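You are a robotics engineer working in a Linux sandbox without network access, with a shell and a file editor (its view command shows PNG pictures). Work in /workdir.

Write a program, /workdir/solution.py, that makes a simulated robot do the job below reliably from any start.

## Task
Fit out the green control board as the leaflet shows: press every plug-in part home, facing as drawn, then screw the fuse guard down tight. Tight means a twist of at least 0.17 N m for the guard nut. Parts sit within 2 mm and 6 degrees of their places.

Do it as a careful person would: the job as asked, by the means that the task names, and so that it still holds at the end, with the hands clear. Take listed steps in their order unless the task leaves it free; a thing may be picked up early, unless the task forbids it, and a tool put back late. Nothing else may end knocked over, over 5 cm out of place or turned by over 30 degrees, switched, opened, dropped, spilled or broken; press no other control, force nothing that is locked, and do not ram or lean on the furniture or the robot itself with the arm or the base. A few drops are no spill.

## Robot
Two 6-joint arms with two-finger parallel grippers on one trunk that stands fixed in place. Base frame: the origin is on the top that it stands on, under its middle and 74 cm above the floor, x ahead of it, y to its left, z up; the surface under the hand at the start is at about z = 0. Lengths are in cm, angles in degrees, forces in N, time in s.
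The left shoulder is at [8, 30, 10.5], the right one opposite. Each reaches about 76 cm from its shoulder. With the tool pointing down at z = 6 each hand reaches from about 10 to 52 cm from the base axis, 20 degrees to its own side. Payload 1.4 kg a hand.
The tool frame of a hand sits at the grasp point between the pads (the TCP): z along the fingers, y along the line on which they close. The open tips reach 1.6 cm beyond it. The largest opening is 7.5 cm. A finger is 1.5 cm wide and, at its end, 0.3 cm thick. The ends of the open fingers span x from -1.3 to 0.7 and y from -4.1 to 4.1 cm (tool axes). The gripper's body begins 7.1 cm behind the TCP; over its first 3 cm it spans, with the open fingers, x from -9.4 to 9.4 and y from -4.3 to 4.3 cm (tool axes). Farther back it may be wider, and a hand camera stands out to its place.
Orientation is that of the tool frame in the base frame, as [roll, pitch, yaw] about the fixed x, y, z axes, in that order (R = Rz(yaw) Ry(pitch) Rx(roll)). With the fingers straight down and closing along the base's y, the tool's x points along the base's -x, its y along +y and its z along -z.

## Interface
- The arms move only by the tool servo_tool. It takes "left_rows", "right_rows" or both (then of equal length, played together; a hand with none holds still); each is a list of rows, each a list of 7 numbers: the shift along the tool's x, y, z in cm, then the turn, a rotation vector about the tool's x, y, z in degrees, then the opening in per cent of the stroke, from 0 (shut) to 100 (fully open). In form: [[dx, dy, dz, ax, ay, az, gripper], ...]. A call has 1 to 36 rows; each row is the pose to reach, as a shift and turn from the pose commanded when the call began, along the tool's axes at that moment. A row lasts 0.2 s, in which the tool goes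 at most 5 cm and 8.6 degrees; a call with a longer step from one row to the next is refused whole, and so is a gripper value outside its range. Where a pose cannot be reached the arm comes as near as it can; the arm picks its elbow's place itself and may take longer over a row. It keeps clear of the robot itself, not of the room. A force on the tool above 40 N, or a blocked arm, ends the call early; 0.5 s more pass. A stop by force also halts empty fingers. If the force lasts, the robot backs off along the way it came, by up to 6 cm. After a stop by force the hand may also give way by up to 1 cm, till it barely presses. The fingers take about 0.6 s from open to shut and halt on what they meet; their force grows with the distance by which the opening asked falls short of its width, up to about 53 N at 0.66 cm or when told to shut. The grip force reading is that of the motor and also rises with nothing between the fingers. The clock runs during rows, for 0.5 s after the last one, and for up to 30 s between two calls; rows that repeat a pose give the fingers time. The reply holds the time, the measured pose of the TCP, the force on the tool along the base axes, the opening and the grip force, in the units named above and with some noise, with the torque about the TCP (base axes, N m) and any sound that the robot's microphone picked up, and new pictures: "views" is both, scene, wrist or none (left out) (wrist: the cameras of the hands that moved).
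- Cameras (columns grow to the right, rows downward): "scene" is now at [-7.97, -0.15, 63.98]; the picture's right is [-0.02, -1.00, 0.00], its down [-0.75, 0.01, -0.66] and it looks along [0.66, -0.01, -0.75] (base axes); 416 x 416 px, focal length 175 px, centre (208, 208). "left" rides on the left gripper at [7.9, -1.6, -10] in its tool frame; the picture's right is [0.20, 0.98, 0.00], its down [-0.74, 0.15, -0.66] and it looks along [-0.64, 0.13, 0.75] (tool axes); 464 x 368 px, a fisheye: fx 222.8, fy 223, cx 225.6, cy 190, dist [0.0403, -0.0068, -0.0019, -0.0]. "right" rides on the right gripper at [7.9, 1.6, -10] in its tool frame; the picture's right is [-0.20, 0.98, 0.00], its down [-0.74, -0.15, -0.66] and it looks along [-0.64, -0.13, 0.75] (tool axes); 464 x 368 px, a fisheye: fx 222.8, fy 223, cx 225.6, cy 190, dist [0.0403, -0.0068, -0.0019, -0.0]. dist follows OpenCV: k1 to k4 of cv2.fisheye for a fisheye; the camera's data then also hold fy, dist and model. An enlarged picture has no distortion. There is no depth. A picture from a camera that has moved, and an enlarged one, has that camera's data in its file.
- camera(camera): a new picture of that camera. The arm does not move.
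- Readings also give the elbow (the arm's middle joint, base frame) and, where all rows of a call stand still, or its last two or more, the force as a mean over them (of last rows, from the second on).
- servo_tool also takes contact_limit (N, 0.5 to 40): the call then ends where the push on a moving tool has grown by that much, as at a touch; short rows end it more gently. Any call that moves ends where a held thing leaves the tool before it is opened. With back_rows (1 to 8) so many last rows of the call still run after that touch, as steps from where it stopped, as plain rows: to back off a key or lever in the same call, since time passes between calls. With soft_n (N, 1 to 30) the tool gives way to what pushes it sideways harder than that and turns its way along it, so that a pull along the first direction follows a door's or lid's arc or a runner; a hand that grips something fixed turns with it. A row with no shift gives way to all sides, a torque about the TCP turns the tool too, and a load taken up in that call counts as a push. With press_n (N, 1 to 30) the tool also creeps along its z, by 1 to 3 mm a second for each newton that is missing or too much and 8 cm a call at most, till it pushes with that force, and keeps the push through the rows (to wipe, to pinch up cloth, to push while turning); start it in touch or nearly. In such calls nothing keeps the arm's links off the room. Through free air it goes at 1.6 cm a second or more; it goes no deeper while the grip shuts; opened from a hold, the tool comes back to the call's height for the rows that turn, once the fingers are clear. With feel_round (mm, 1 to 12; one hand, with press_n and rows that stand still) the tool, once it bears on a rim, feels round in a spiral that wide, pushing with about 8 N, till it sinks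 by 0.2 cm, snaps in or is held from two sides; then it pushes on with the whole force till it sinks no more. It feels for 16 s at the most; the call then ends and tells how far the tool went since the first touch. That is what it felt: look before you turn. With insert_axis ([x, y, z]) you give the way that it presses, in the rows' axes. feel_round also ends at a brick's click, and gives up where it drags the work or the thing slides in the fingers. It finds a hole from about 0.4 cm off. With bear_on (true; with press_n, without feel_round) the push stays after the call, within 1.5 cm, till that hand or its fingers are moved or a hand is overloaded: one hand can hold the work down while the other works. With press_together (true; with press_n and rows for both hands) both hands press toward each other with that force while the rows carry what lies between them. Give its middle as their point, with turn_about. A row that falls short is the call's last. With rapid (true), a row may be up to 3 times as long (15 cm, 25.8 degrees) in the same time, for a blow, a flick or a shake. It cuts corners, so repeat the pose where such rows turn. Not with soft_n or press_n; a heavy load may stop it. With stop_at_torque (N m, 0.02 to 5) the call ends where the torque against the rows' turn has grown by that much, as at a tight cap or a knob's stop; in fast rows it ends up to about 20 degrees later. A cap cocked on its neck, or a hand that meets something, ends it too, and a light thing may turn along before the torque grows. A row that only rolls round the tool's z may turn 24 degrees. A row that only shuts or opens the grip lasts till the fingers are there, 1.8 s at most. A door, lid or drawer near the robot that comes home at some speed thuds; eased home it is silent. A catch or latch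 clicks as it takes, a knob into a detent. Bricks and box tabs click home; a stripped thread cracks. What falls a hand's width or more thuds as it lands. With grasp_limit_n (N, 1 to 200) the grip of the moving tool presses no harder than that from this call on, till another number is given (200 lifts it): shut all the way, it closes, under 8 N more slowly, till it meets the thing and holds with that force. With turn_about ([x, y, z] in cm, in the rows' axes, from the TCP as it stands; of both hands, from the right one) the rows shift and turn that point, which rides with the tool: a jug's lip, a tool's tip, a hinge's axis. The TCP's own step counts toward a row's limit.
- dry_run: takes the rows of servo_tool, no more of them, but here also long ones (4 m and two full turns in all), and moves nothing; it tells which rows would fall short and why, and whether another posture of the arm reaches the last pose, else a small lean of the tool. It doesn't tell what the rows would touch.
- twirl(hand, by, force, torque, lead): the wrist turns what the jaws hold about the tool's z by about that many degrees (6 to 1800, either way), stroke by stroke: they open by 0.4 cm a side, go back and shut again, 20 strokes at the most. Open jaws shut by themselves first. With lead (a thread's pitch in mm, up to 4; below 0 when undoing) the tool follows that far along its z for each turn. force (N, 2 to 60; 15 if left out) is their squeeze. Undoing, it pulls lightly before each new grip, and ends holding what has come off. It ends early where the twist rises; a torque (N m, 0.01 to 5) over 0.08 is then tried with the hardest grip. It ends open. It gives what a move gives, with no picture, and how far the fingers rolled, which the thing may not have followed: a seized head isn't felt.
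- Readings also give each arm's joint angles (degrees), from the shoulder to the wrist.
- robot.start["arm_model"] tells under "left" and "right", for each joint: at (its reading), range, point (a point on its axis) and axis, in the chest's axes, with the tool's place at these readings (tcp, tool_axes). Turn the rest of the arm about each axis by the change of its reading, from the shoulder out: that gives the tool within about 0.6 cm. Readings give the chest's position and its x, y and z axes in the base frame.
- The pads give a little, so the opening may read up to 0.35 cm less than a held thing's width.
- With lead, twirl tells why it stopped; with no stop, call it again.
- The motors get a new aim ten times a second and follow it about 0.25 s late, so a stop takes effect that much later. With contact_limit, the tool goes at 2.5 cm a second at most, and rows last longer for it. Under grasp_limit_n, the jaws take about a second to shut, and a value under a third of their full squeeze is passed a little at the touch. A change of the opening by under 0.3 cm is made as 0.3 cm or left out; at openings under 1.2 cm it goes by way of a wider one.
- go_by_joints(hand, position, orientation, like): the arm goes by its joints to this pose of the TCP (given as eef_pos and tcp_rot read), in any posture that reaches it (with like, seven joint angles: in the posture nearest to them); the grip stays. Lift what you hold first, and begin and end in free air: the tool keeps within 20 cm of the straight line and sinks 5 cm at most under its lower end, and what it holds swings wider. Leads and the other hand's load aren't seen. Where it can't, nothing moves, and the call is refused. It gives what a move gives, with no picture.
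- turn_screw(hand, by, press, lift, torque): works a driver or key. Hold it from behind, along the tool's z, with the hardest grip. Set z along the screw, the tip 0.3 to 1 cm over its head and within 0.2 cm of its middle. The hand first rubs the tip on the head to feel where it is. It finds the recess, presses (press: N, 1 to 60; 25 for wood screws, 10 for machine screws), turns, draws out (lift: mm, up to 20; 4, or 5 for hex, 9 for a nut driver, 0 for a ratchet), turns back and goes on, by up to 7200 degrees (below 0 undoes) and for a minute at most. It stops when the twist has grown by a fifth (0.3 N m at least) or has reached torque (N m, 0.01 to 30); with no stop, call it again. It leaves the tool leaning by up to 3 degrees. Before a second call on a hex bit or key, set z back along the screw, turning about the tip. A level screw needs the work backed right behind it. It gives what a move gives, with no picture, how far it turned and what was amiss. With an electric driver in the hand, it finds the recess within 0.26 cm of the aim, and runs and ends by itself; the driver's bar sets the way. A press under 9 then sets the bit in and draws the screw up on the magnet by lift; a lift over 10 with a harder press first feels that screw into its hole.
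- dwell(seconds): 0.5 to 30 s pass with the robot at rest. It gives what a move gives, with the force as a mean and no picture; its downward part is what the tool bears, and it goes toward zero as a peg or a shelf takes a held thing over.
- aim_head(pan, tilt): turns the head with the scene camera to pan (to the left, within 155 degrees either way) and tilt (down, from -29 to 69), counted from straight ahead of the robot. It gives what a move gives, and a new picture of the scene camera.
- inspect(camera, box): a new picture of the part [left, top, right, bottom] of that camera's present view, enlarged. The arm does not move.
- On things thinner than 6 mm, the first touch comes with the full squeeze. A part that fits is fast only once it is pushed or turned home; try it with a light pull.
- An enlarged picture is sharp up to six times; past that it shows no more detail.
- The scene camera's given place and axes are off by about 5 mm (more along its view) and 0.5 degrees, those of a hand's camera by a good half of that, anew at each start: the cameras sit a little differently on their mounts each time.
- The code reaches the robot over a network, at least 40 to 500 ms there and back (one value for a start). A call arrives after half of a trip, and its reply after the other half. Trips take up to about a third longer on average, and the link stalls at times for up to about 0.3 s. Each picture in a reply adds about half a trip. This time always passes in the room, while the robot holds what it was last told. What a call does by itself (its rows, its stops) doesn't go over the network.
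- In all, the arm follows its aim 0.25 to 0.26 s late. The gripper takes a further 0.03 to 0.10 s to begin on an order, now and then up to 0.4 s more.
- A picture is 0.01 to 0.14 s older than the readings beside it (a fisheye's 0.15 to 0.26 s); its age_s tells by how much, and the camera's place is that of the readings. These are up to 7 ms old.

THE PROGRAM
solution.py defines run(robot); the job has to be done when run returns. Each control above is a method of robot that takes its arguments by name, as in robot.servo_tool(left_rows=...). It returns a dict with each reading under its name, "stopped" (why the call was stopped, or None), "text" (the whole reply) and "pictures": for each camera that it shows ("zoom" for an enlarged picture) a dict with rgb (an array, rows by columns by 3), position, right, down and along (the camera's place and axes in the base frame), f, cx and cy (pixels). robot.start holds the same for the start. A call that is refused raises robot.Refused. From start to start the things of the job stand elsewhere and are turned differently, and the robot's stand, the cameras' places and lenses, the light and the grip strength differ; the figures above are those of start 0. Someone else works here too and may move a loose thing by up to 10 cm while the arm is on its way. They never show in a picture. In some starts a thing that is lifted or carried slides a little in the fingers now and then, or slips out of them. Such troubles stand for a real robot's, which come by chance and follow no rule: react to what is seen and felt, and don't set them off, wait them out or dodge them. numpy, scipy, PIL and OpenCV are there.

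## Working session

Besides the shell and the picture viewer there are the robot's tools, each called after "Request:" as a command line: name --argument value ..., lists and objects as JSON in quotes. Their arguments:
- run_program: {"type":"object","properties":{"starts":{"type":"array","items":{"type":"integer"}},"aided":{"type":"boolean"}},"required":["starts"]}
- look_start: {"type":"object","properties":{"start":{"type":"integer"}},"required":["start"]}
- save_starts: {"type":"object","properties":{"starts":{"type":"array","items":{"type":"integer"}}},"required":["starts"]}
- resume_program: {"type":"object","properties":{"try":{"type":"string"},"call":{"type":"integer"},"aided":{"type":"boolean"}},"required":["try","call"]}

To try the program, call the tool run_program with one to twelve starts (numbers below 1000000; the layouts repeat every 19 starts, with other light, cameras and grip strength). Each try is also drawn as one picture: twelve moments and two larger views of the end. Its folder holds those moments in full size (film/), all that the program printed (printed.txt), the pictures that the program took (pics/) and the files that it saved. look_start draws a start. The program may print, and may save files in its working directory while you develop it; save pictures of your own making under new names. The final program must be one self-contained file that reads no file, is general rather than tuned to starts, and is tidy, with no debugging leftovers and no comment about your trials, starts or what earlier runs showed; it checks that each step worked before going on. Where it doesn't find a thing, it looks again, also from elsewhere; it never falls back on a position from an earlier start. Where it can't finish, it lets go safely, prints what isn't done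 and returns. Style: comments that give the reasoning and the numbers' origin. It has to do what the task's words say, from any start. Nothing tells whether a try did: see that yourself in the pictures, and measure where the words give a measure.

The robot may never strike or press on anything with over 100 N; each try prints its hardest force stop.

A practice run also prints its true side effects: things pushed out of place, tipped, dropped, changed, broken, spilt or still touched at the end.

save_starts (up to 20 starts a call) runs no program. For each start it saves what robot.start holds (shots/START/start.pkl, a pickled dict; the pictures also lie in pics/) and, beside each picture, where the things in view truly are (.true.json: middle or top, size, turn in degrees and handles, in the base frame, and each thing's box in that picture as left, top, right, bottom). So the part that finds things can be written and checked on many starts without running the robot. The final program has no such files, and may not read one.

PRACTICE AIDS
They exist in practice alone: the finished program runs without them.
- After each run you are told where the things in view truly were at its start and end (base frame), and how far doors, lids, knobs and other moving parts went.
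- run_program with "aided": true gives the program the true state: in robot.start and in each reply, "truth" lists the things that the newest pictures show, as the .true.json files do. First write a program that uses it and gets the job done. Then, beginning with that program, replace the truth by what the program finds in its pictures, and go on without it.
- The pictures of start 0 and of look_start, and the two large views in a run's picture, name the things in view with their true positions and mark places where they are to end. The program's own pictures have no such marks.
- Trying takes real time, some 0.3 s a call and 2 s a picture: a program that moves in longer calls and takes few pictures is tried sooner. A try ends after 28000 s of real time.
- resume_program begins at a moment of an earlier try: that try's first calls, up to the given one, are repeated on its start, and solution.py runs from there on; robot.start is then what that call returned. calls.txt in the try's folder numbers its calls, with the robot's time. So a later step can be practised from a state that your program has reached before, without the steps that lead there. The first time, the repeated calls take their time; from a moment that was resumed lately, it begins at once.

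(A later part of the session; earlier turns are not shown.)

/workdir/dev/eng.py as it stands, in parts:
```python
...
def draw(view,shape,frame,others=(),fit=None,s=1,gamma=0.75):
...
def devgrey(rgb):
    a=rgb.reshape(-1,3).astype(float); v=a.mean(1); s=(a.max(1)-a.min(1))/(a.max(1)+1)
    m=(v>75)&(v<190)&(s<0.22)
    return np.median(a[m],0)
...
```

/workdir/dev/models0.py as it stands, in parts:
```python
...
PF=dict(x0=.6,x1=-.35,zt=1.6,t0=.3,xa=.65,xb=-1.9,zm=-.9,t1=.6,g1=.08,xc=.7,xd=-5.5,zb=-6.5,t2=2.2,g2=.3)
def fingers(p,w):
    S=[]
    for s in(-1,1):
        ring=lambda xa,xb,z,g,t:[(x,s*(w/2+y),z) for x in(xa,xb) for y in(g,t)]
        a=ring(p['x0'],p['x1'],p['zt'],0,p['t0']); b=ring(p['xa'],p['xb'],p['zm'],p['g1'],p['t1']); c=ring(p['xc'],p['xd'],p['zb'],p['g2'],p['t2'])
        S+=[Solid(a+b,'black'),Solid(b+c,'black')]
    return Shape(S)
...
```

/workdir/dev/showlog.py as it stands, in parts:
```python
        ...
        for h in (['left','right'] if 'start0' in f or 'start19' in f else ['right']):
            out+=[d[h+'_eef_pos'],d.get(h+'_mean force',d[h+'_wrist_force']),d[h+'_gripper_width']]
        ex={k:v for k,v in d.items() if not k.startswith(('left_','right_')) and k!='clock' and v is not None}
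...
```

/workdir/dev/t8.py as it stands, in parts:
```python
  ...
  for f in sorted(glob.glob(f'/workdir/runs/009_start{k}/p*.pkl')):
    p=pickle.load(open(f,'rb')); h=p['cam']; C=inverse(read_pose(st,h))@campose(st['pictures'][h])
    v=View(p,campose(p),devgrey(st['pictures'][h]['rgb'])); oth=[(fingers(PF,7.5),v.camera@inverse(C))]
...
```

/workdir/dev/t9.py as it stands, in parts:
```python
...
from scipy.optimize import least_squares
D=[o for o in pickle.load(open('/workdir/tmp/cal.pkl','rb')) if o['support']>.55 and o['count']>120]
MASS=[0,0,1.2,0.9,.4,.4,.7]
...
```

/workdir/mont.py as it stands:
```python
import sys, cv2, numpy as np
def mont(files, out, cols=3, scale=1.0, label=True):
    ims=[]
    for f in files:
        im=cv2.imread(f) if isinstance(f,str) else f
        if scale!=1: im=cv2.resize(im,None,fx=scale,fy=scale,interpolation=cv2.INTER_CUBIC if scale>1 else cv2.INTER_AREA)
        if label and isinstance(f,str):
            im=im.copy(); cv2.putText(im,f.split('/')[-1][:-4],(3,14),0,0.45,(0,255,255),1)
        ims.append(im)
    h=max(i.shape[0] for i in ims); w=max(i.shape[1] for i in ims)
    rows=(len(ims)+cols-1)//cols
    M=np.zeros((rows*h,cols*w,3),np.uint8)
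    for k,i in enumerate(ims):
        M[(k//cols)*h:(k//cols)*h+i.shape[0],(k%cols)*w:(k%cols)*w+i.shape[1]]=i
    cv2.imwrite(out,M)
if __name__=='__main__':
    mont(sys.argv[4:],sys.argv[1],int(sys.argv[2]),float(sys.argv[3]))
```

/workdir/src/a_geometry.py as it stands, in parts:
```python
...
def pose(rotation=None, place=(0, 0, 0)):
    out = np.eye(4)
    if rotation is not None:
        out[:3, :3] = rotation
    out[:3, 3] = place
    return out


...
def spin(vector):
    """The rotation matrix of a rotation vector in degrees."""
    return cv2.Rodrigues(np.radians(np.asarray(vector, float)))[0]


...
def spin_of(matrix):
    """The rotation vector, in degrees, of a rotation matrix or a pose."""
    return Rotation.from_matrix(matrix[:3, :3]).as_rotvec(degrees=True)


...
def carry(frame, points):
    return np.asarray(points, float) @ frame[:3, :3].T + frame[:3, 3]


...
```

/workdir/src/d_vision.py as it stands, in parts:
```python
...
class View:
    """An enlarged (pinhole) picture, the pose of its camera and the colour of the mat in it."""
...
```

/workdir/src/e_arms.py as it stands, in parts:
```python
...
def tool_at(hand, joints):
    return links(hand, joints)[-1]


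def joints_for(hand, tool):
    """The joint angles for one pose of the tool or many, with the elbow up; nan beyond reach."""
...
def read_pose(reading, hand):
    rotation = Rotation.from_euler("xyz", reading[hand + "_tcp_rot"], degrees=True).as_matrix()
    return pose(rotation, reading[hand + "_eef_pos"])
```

```bash
cd /workdir
for k in 1 2 3 4; do grep ilc runs/010_start$k/log.txt | head -4 | sed 's/\], \[0\.[0-9]*, 0\.[0-9]*, 0\.[0-9]*, 0\.[0-9]*, 0\.[0-9]*\]\]/]/'; echo; done; head -6 runs/010_start2/log.txt
python3 - <<'E'
import pickle,glob,sys,cv2
sys.path.insert(0,'/workdir')
from mont import mont
L=lambda k:[cv2.resize(pickle.load(open(f,'rb'))['rgb'][:,:,::-1],(416,416)) for f in sorted(glob.glob(f'/workdir/runs/010_start{k}/p*.pkl'))]
a=L(6); ims=a[9::-2]+[a[11]]+a[8::-2]+[a[10]]
mont(ims+L(76),'/workdir/tmp/a.png',6,0.78)
E
```

```text
ilc left [[0.23, 0.23, 0.11, 0.18, 0.16] [[0.16, -0.02, -0.16], [0.14, -0.03, -0.76], [0.15, -0.05, -1.28]]
ilc left [[0.14, 0.06, 0.22, 0.06, 0.15] [[0.15, -0.05, -0.35], [0.08, -0.04, -0.85], [0.19, -0.08, -1.29]]
ilc left [[0.11, 0.2, 0.09, 0.14, 0.06] [[0.05, -0.03, -0.5], [0.06, -0.05, -0.99], [0.05, -0.05, -1.46]]
ilc right [[0.15, 0.08, 0.1, 0.08, 0.13] [[0.02, 0.01, -0.38], [-0.02, 0.0, -0.94], [-0.01, 0.0, -1.42]]

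ilc left [[0.1, 0.07, 0.13, 0.09, 0.14] [[-0.03, -0.01, -0.52], [0.02, -0.03, -1.08], [-0.01, 0.03, -1.53]]
ilc left [[0.11, 0.13, 0.15, 0.09, 0.07] [[0.04, -0.04, -0.42], [0.0, -0.01, -0.92], [0.05, -0.02, -1.38]]
ilc left [[0.23, 0.08, 0.24, 0.08, 0.13] [[0.13, -0.08, -0.28], [0.09, -0.07, -0.81], [0.05, -0.01, -1.33]]
ilc right [[0.15, 0.18, 0.27, 0.13, 0.16] [[0.03, 0.03, -0.42], [-0.03, 0.0, -0.9], [-0.05, 0.05, -1.36]]

ilc left [[0.15, 0.04, 0.04, 0.02, 0.07] [[0.03, 0.0, -0.49], [0.03, 0.02, -1.01], [0.05, 0.05, -1.54]]
ilc left [[0.16, 0.04, 0.07, 0.08, 0.1] [[-0.01, 0.03, -0.39], [-0.03, 0.03, -0.89], [-0.02, 0.01, -1.43]]
ilc left [[0.17, 0.11, 0.08, 0.08, 0.1] [[0.04, -0.02, -0.44], [0.04, 0.01, -0.93], [0.0, -0.0, -1.42]]
ilc right [[0.23, 0.13, 0.12, 0.05, 0.13] [[-0.03, 0.02, -0.44], [-0.04, 0.03, -0.87], [-0.05, 0.02, -1.39]]

ilc left [[0.25, 0.19, 0.15, 0.18, 0.21] [[0.08, 0.12, -0.4], [0.1, 0.06, -0.89], [0.06, 0.1, -1.38]]
ilc left [[0.3, 0.06, 0.12, 0.08, 0.09] [[0.12, 0.04, -0.32], [0.08, 0.08, -0.75], [0.13, 0.03, -1.15]]
ilc left [[0.3, 0.15, 0.11, 0.23, 0.14] [[0.15, 0.02, -0.37], [0.08, 0.07, -0.82], [0.08, 0.06, -1.31]]
ilc right [[0.08, 0.12, 0.23, 0.23, 0.23] [[-0.01, 0.02, -0.48], [-0.08, -0.01, -1.02], [-0.01, 0.04, -1.47]]

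   [-0.124 -0.056 -0.167  0.089  0.045  0.15 ]
   [-0.017  0.06  -0.196  0.181 -0.089 -0.142]
   [ 0.187 -0.182  0.272 -0.135  0.089 -0.139]
   [ 0.071 -0.03  -0.193  0.178 -0.134  0.145]
   [-0.234 -0.309  0.489 -0.316  0.267 -0.46 ]
ilc left [[0.1, 0.07, 0.13, 0.09, 0.14], [0.31, 0.16, 0.34, 0.16, 0.38]] [[-0.03, -0.01, -0.52], [0.02, -0.03, -1.08], [-0.01, 0.03, -1.53]]
```

View /workdir/tmp/a.png

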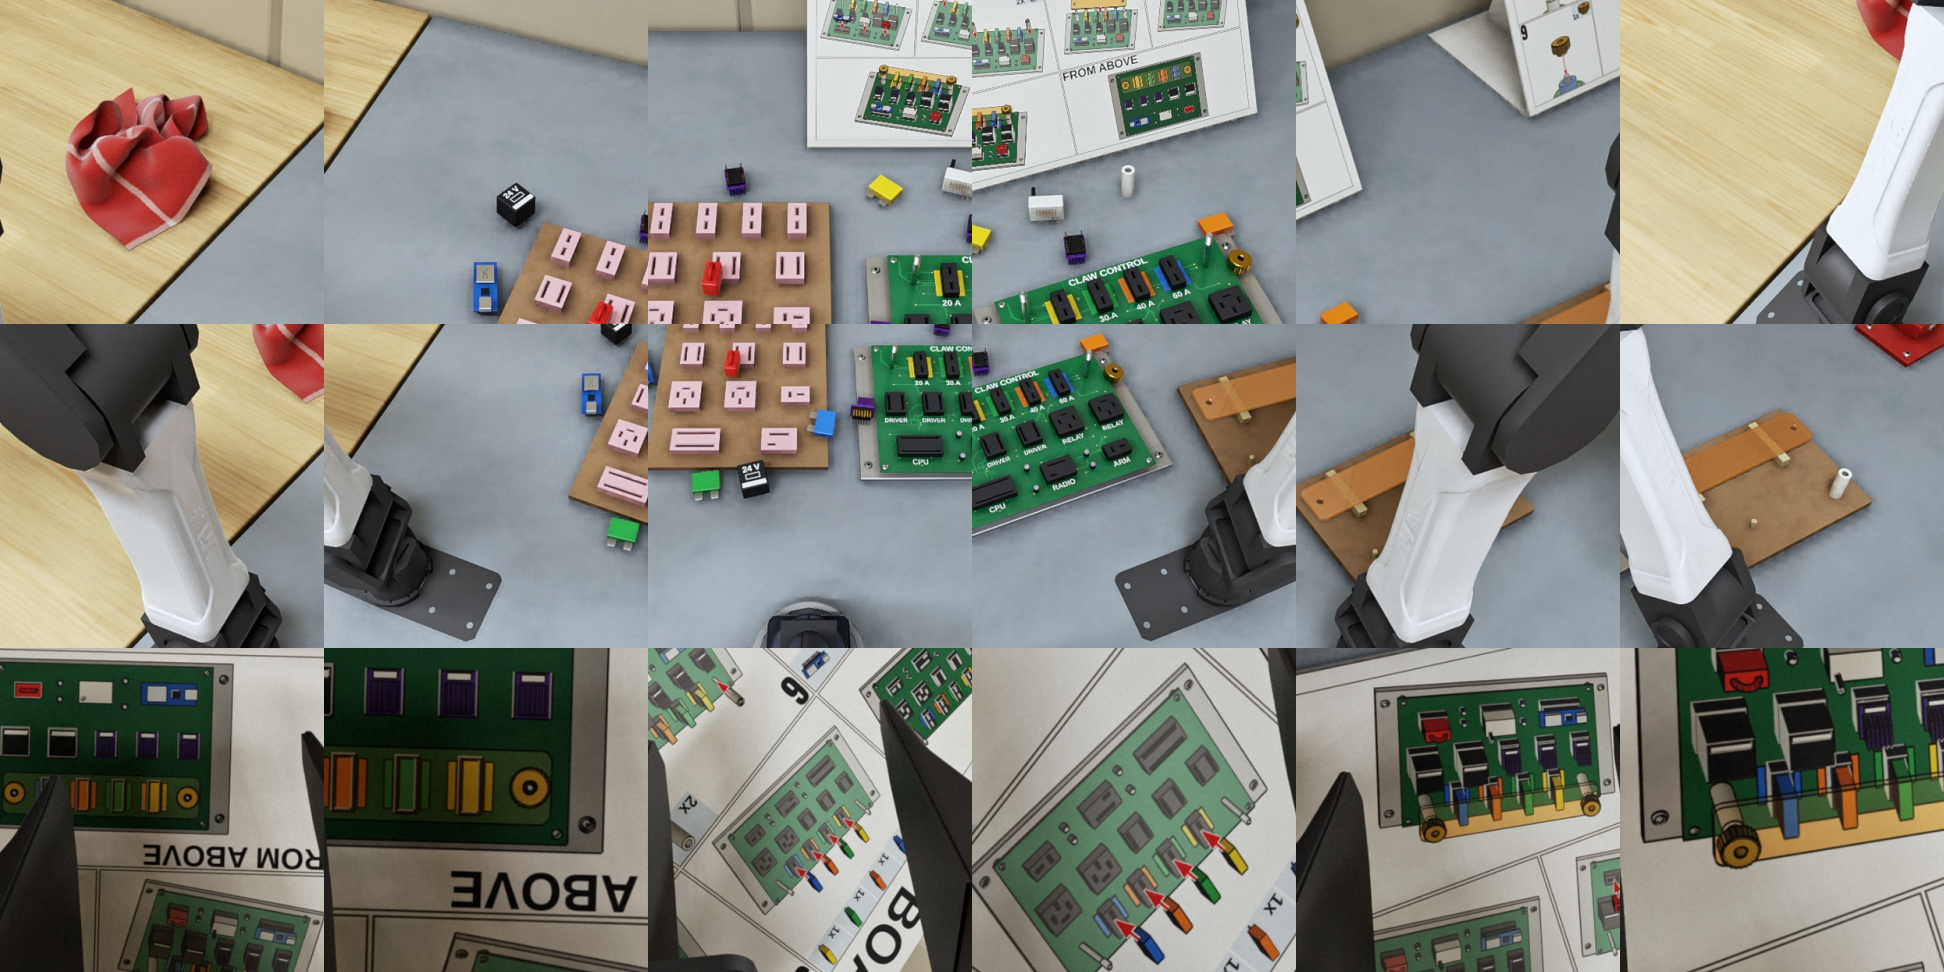

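```bash
cd /workdir/dev
cat > t10.py <<'E'
from models0 import *
from scipy.optimize import least_squares
D=[o for o in pickle.load(open('/workdir/tmp/cal.pkl','rb')) if o['support']>.55 and o['count']>120]
BL=np.array([.19,.09,.04,.06,.1,.1])
for o in D: o['q']=joints_for(o['h'],o['read']); o['q']=o['q']-BL*np.clip((o['aim']-o['q'])/[.4,1,1,1.2,.8,.8],-1,1)
CAL={}
for k in(0,19,38,57):
    E=[o for o in D if o['k']==k]; hs=sorted({o['h'] for o in E}); n=12
    def res(x,raw=False):
        Bd=pose(spin(x[2]*Z-92*Z),[31.3+x[0],-3.8+x[1],0]); R=[]
        for o in E:
            p=x[3+n*hs.index(o['h']):][:n]
            C=tool_at(o['h'],o['q']+p[6:])@o['mount']@pose(spin(p[3:6]),p[:3]); S=Bd@o['cam']; pt=[0,0,16]
            R.append(np.r_[carry(C,pt)-carry(S,pt),spin_of(C[:3,:3]@S[:3,:3].T)])
        R=np.array(R)
        if raw: return R
        return np.r_[(R/[.07,.07,.07,.2,.2,.2]).ravel(),*[x[3+n*i:][:12]/[.3,.3,.3,.3,.3,.3,2,2,2,2,2,2] for i in range(len(hs))]]
    r=least_squares(res,np.zeros(3+n*len(hs)),loss='soft_l1',max_nfev=15); print(k,len(E),np.sqrt((res(r.x,True)**2).mean(0)),r.x[:3])
    for i,h in enumerate(hs):
        p=r.x[3+n*i:][:n]; m=[o for o in E if o['h']==h][0]['mount']; CAL[k,h]=(m,m@pose(spin(p[3:6]),p[:3]),p[6:]); print('  ',h,p.round(2),CAL[k,h][1][:3,3])
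pickle.dump(CAL,open('/workdir/tmp/CAL.pkl','wb'))
ims=[];G=[]
st=pickle.load(open('/workdir/runs/009_start57/start.pkl','rb'))
for f in sorted(glob.glob('/workdir/runs/007_start57/p*.pkl')):
    p=pickle.load(open(f,'rb')); h=p['cam']
    if p['box'] is None or h=='scene': continue
    v=View(p,CAL[57,h][1],devgrey(st['pictures'][h]['rgb'])); w=p['read'][h+'_gripper_width']
    ims.append(draw(v,fingers(PF,w),np.eye(4),gamma=.5)); G.append((v,w))
st=pickle.load(open('/workdir/runs/009_start0/start.pkl','rb')); n=len(ims); H=[]
for f in sorted(glob.glob('/workdir/runs/007_start0/p*.pkl')):
    p=pickle.load(open(f,'rb')); h=p['cam']
    if p['box'] is None or h!='right': continue
    T={a:tool_at(a,joints_for(a,read_pose(p['read'],a))+CAL[0,a][2]) for a in('left','right')}
    v=View(p,T['right']@CAL[0,h][1],devgrey(st['pictures'][h]['rgb'])); w=p['read']['left_gripper_width']
    ims.append(draw(v,fingers(PF,w),T['left'],gamma=.5)); H.append((v,w,T))
pickle.dump((G,H),open('/workdir/tmp/fing.pkl','wb')); print(n,len(ims))
mont(ims[:n][:8]+ims[n:][:10],'/workdir/tmp/a.png',6,.68)
E
timeout 500 python3 t10.py
```

```text
0 72 [0.048 0.069 0.094 0.101 0.154 0.109] [0.131 0.16  3.219]
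   left [ 0.07  0.23  0.2  -0.11 -0.12 -0.2   1.42  0.07  1.22  1.89 -1.14 -2.7 ] [  7.702  -1.492 -10.092]
   right [ 0.25 -0.11 -0.24 -0.15  0.18  0.03  1.3  -0.17  0.58 -0.6  -2.5  -2.13] [  8.056   1.878 -10.11 ]
19 14 [0.054 0.026 0.118 0.085 0.145 0.113] [-0.838 -0.203  1.864]
   left [-0.04 -0.01 -0.21  0.11 -0.11 -0.14  0.   -0.56  2.1   1.59 -1.12 -2.76] [  8.079  -1.622 -10.266]
38 70 [0.067 0.06  0.082 0.097 0.141 0.113] [0.046 0.253 3.257]
   left [-0.35  0.11  0.17  0.05  0.37 -0.41  1.41 -0.19  1.38  1.97 -1.14 -2.03] [  7.673  -1.879 -10.043]
   right [-0.2   0.09  0.22  0.18  0.32 -0.19  1.56 -0.19  0.35 -0.38 -2.48 -1.67] [ 7.713  1.363 -9.918]
57 74 [0.071 0.055 0.082 0.115 0.156 0.093] [0.082 0.173 3.078]
   left [ 0.03  0.07 -0.19 -0.12  0.08  0.01  1.34 -0.15  1.24  2.07 -1.17 -2.36] [  7.938  -1.713 -10.235]
   right [ 0.04 -0.07 -0.22  0.12 -0.04 -0.09  1.48 -0.23  0.62 -0.58 -2.51 -1.7 ] [  8.052   1.727 -10.123]
14 40
```

View /workdir/tmp/a.png

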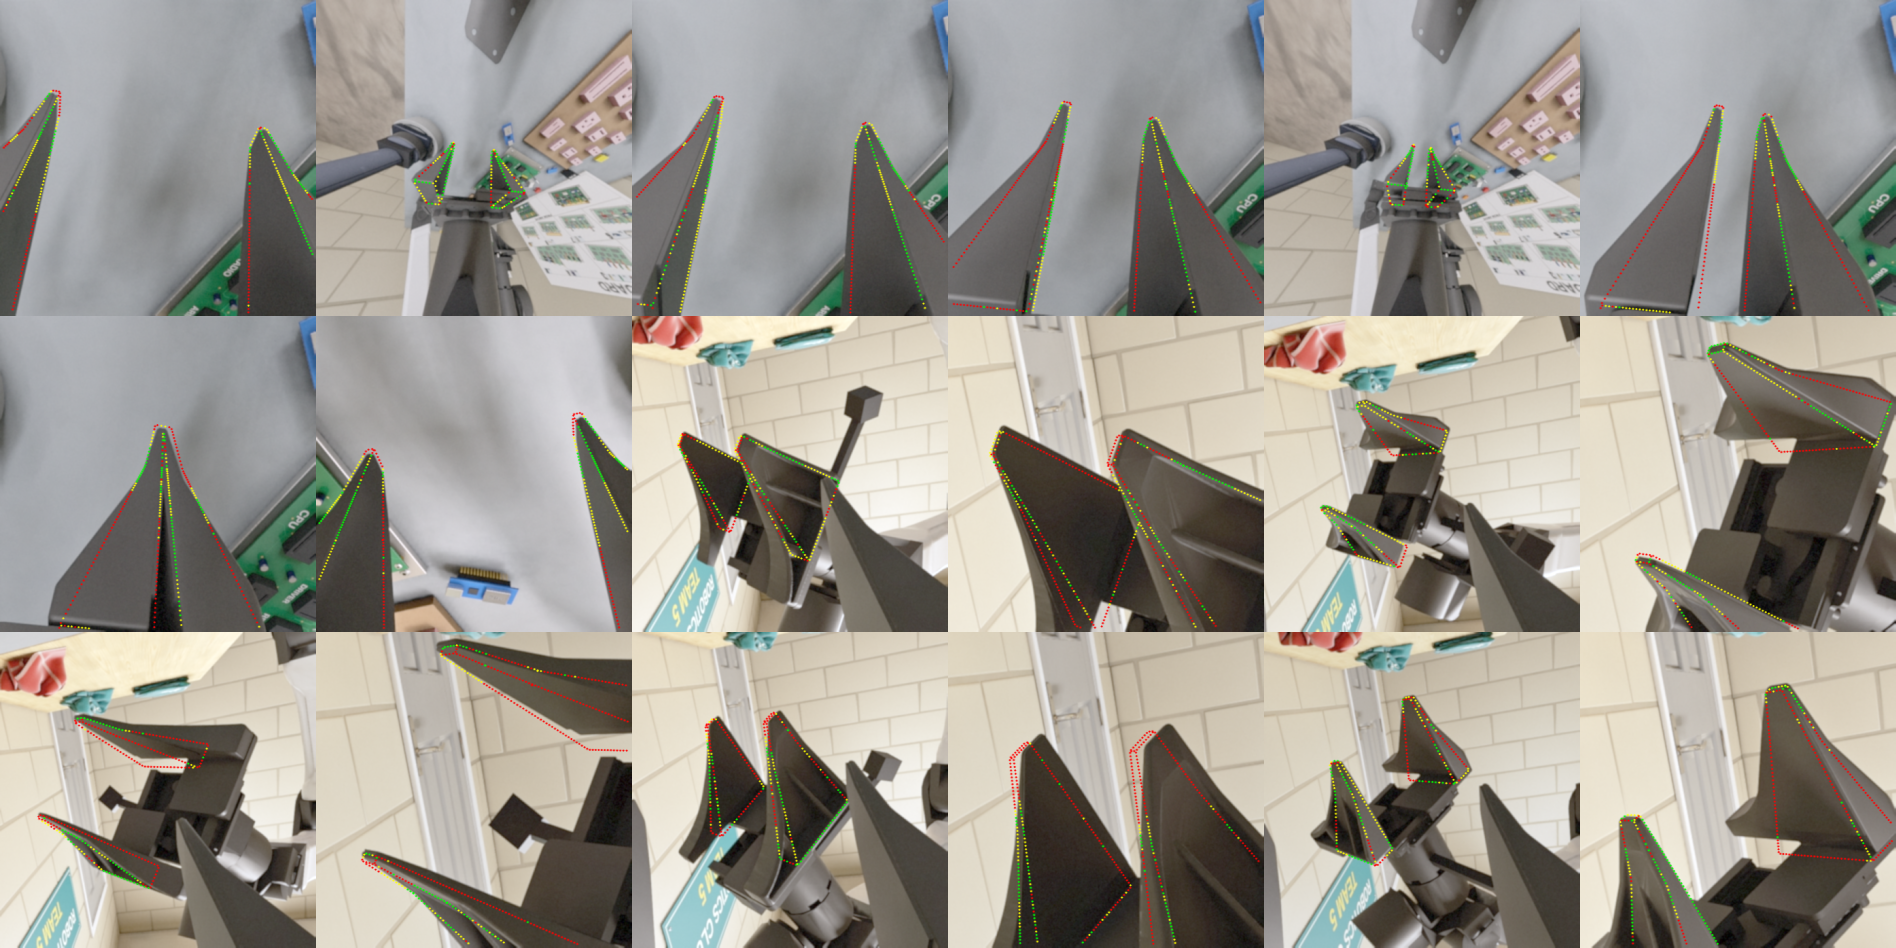

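```bash
cd /workdir; ls; ls src dev tmp; wc -l src/*.py dev/*.py
```

```text
__pycache__
dev
mont.py
pics
runs
shots
solution.py
src
start0
tmp
dev:
__pycache__
adjust.py
base.py
eng.py
models0.py
rig0.py
showlog.py
t1.py
t10.py
t2.py
t3.py
t4.py
t5.py
t6.py
t7.py
t8.py
t9.py

src:
a_geometry.py
b_colours.py
d_vision.py
e_arms.py

tmp:
CAL.pkl
PP.pkl
a.png
b.png
boardfit.pkl
boardviews.pkl
cal.pkl
fing.pkl
partviews.pkl
  177 src/a_geometry.py
   58 src/b_colours.py
  281 src/d_vision.py
   64 src/e_arms.py
   39 dev/adjust.py
  101 dev/base.py
   28 dev/eng.py
   64 dev/models0.py
   46 dev/rig0.py
   13 dev/showlog.py
   14 dev/t1.py
   37 dev/t10.py
   15 dev/t2.py
   16 dev/t3.py
   27 dev/t4.py
   11 dev/t5.py
   21 dev/t6.py
   24 dev/t7.py
   32 dev/t8.py
   31 dev/t9.py
 1099 total
```

```bash
cd /workdir; cat src/a_geometry.py src/b_colours.py
```

```text
import cv2
import numpy as np
from numpy.lib.stride_tricks import sliding_window_view
from scipy.spatial import ConvexHull
from scipy.spatial.transform import Rotation

cv2.setNumThreads(1)


# ----------------------------------------------------------------------------------------------
# Poses: 4 x 4 matrices, lengths in cm, angles in degrees
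# ----------------------------------------------------------------------------------------------

X, Y, Z = np.eye(3)


def pose(rotation=None, place=(0, 0, 0)):
    out = np.eye(4)
    if rotation is not None:
        out[:3, :3] = rotation
    out[:3, 3] = place
    return out


def shift(x=0.0, y=0.0, z=0.0):
    return pose(None, (x, y, z))


def spin(vector):
    """The rotation matrix of a rotation vector in degrees."""
    return cv2.Rodrigues(np.radians(np.asarray(vector, float)))[0]


def turn(vector):
    return pose(spin(vector))


def spin_of(matrix):
    """The rotation vector, in degrees, of a rotation matrix or a pose."""
    return Rotation.from_matrix(matrix[:3, :3]).as_rotvec(degrees=True)


def inverse(frame):
    back = frame[:3, :3].T
    return pose(back, -back @ frame[:3, 3])


def carry(frame, points):
    return np.asarray(points, float) @ frame[:3, :3].T + frame[:3, 3]


def norm(vectors):
    return np.linalg.norm(vectors, axis=-1)


def unit(vectors):
    vectors = np.asarray(vectors, float)
    return vectors / (norm(vectors)[..., None] + 1e-12)


def angle(a, b):
    return float(np.degrees(np.arccos(np.clip(unit(a) @ unit(b), -1, 1))))


def gap(a, b):
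    """Distance and angle between two poses."""
    return norm(a[:3, 3] - b[:3, 3]), norm(spin_of(a[:3, :3].T @ b[:3, :3]))


def swing(a, b):
    """The shortest rotation that takes direction a to direction b."""
    axis = np.cross(a, b)
    if norm(axis) < 1e-9:
        axis = np.cross(a, X if abs(unit(a)[0]) < 0.9 else Y)
    return spin(unit(axis) * angle(a, b))


def turned_about(frame, rotation, point):
    """The pose after a rotation, in the outer axes, about a point."""
    return pose(rotation, point - rotation @ point) @ frame


# ----------------------------------------------------------------------------------------------
# Shapes: every thing is a union of convex solids, which serves both for pictures and for contact
# ----------------------------------------------------------------------------------------------

class Solid:
    """The convex hull of some corners, made of one stuff; its edges may be rounded."""

    def __init__(self, corners, stuff, radius=0.0):
        self.corners, self.stuff, self.radius = np.array(corners, float), stuff, radius
        equations = ConvexHull(self.corners).equations
        self.planes = equations[np.unique(equations.round(5) + 0.0, axis=0, return_index=True)[1]]
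        on = np.abs(self.corners @ self.planes[:, :3].T + self.planes[:, 3]) < 1e-4
        faces = np.argwhere(np.triu(on.T.astype(int) @ on, 1) == 2)
        self.edges = np.array([[*np.flatnonzero(on[:, a] & on[:, b]), a, b] for a, b in faces])


def box(stuff, size, z, at=(0, 0), radius=0.0):
    """A box of this size in x and y, between two heights."""
    return Solid([(at[0] + i * size[0] / 2, at[1] + j * size[1] / 2, k)
                  for i in (-1, 1) for j in (-1, 1) for k in z], stuff, radius)


def rod(stuff, diameter, z, at=(0, 0), sides=16):
    """An upright cylinder, as a prism of the same mean width."""
    r = diameter * np.pi / (2 * sides * np.sin(np.pi / sides))
    return Solid([(at[0] + r * np.cos(a), at[1] + r * np.sin(a), k)
                  for a in np.arange(sides) * 2 * np.pi / sides for k in z], stuff)


class Shape:
    def __init__(self, solids, alike=()):
        """alike: the turns about its middle that leave it as it is, or "round" for a ring or tube."""
        self.solids, self.alike = solids, alike
        faces = np.cumsum([0] + [len(s.planes) for s in solids])
        corners = np.cumsum([0] + [len(s.corners) for s in solids])
        self.first = faces[:-1]
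        self.planes = np.vstack([s.planes for s in solids])
        self.corners = np.vstack([s.corners for s in solids])
        self.stuff = np.repeat([STUFF_INDEX[s.stuff] for s in solids], np.diff(faces))
        self.radius = np.repeat([s.radius for s in solids], np.diff(faces))
        self.edges = np.vstack([s.edges + [c, c, f, f] for s, c, f in zip(solids, corners, faces)])
        self.low, self.high = self.corners.min(0), self.corners.max(0)
        self.middle = (self.low + self.high) / 2
        self.reach = norm(self.corners - self.middle).max()

    def cast(self, origin, rays):
        """Distance along each ray to the first face that it meets, and that face (-1: none)."""
        distance, face = np.full(len(rays), np.inf), np.full(len(rays), -1)
        rays = rays.astype(np.float32)
        to_middle = self.middle - origin
        near = np.flatnonzero(to_middle @ to_middle - (rays @ to_middle) ** 2 < self.reach ** 2)
        if not len(near):
            return distance, face
        slope = self.planes[:, :3].astype(np.float32) @ rays[near].T
        slope[np.abs(slope) < 1e-7] = 1e-7
        cross = (-(self.planes[:, :3] @ origin + self.planes[:, 3])).astype(np.float32)[:, None] / slope
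        enter, leave = np.where(slope < 0, cross, -np.inf), np.where(slope > 0, cross, np.inf)
        for first, solid in zip(self.first, self.solids):
            rows = slice(first, first + len(solid.planes))
            t = enter[rows].max(0)
            hit = np.flatnonzero((t > 0) & (t <= leave[rows].min(0)) & (t < distance[near]))
            if len(hit):
                distance[near[hit]] = t[hit]
                face[near[hit]] = first + enter[rows][:, hit].argmax(0)
        return distance, face

    def differ(self, a, b):
        """The angle between two poses, as far as it shows."""
        if self.alike == "round":
            return 90 - abs(90 - angle(a[:3, 2], b[:3, 2]))
        traces = [np.trace(a[:3, :3].T @ b[:3, :3] @ r) for r in (np.eye(3), *self.alike)]
        return np.degrees(np.arccos(np.clip((max(traces) - 1) / 2, -1, 1)))

    def clearance(self, points):
        """How far each point lies outside (below 0: inside). Near corners it errs on the safe side."""
        heights = self.planes[:, :3].astype(np.float32) @ points.T.astype(np.float32)
        heights += self.planes[:, 3:].astype(np.float32)
        return np.min([heights[f:f + len(s.planes)].max(0) for f, s in zip(self.first, self.solids)], 0)

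    def skin(self, spacing):
        """Points along the edges and over the faces, about this far apart."""
        points = []
        for solid in self.solids:
            for a, b in solid.corners[solid.edges[:, :2]]:
                points.append(np.linspace(a, b, int(norm(b - a) / spacing) + 2))
            for plane in solid.planes:
                rim = solid.corners[np.abs(solid.corners @ plane[:3] + plane[3]) < 1e-4]
                axes = swing(Z, plane[:3])[:, :2]
                flat = (rim - rim[0]) @ axes
                grid = np.meshgrid(*[np.arange(a + spacing, b, spacing) for a, b in zip(flat.min(0), flat.max(0))])
                grid = rim[0] + np.stack(grid, -1).reshape(-1, 2) @ axes.T
                points.append(grid[(grid @ solid.planes[:, :3].T + solid.planes[:, 3]).max(1) < 1e-4])
        points = np.vstack(points)
        points = points[self.clearance(points) > -0.02]
        return points[np.unique(np.round(points / (0.6 * spacing)), axis=0, return_index=True)[1]]
# ----------------------------------------------------------------------------------------------
# Colours
# ----------------------------------------------------------------------------------------------

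STUFFS = {
    #          hue, its spread, saturation from, to, brightness from, to
    "mat":    (0, None, 0.0, 0.14, 0.45, 1.45),
    "black":  (0, None, 0.0, 0.25, 0.05, 0.55),
    "white":  (0, None, 0.0, 0.22, 0.65, 2.00),
    "steel":  (0, None, 0.0, 0.22, 0.35, 2.10),
    "hole":   (0, None, 0.0, 0.60, 0.05, 1.20),
    "pcb":    (145, 10, 0.25, 0.95, 0.15, 1.20),
    "green":  (128, 8, 0.55, 0.95, 0.35, 1.50),
    "yellow": (52, 4, 0.70, 1.00, 0.50, 2.00),
    "orange": (26, 5, 0.75, 1.00, 0.50, 2.10),
    "blue":   (214, 6, 0.55, 0.95, 0.30, 1.80),
    "red":    (2, 5, 0.62, 0.95, 0.45, 2.00),
    "purple": (276, 10, 0.45, 0.90, 0.15, 1.30),
    "brass":  (42, 6, 0.55, 0.95, 0.20, 1.70),
    "wood":   (30, 4, 0.35, 0.62, 0.35, 1.50),
    "pink":   (355, 12, 0.12, 0.40, 0.60, 1.90),
    "amber":  (30, 4, 0.55, 0.80, 0.70, 1.80),
    "pins":   (42, 6, 0.55, 0.95, 0.20, 1.70),
    "print":  (0, None, 0.0, 0.22, 0.10, 2.00),
}
STUFF_INDEX = {name: i for i, name in enumerate(STUFFS)}
STUFF_TABLE = np.array([[1e4 if v is None else v for v in row] for row in STUFFS.values()], np.float32)
# A row of pins or a line of print lets what is behind it show, and has no sharp outline.
PATCHY = np.isin(list(STUFFS), ["pins", "print"])


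def tint(rgb):
    """Hue, saturation and brightness of colours that are scaled so that the mat is (1, 1, 1)."""
    high, low = rgb.max(-1), rgb.min(-1)
    hue = cv2.cvtColor(rgb.reshape(-1, 1, 3), cv2.COLOR_RGB2HSV)[..., 0].reshape(high.shape)
    return hue, (high - low) / (high + 0.06), high + 0.02


def likeness(tints, stuff):
    """How well the colours go with one stuff, or an array of stuffs: 0 at best, else below."""
    hue, saturation, brightness = tints
    mean, spread, pale, rich, dark, bright = np.moveaxis(STUFF_TABLE[stuff], -1, 0)
    grain = 0.025 / brightness
    off = (hue - mean + 180) % 360 - 180
    miss = off ** 2 / (spread ** 2 + (50 * grain / (saturation + 0.02)) ** 2)
    miss += (saturation - np.clip(saturation, pale, rich)) ** 2 / (0.035 ** 2 + grain ** 2)
    miss += (np.log(brightness / np.clip(brightness, dark, bright)) / 0.13) ** 2
    return -0.5 * miss


def evidence(rgb):
    """For each stuff and colour, from -1 to 1: is this that stuff rather than what things lie on?"""
    tints = tint(rgb)
    like = np.exp([likeness(tints, i) for i in range(len(STUFFS))])
    ground = like[[STUFF_INDEX[s] for s in ("mat", "wood", "pink", "pcb")]].max(0)
    out = like * (2 - ground) - 1
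    out[PATCHY] = np.maximum(out[PATCHY], -0.1)
    return out
```

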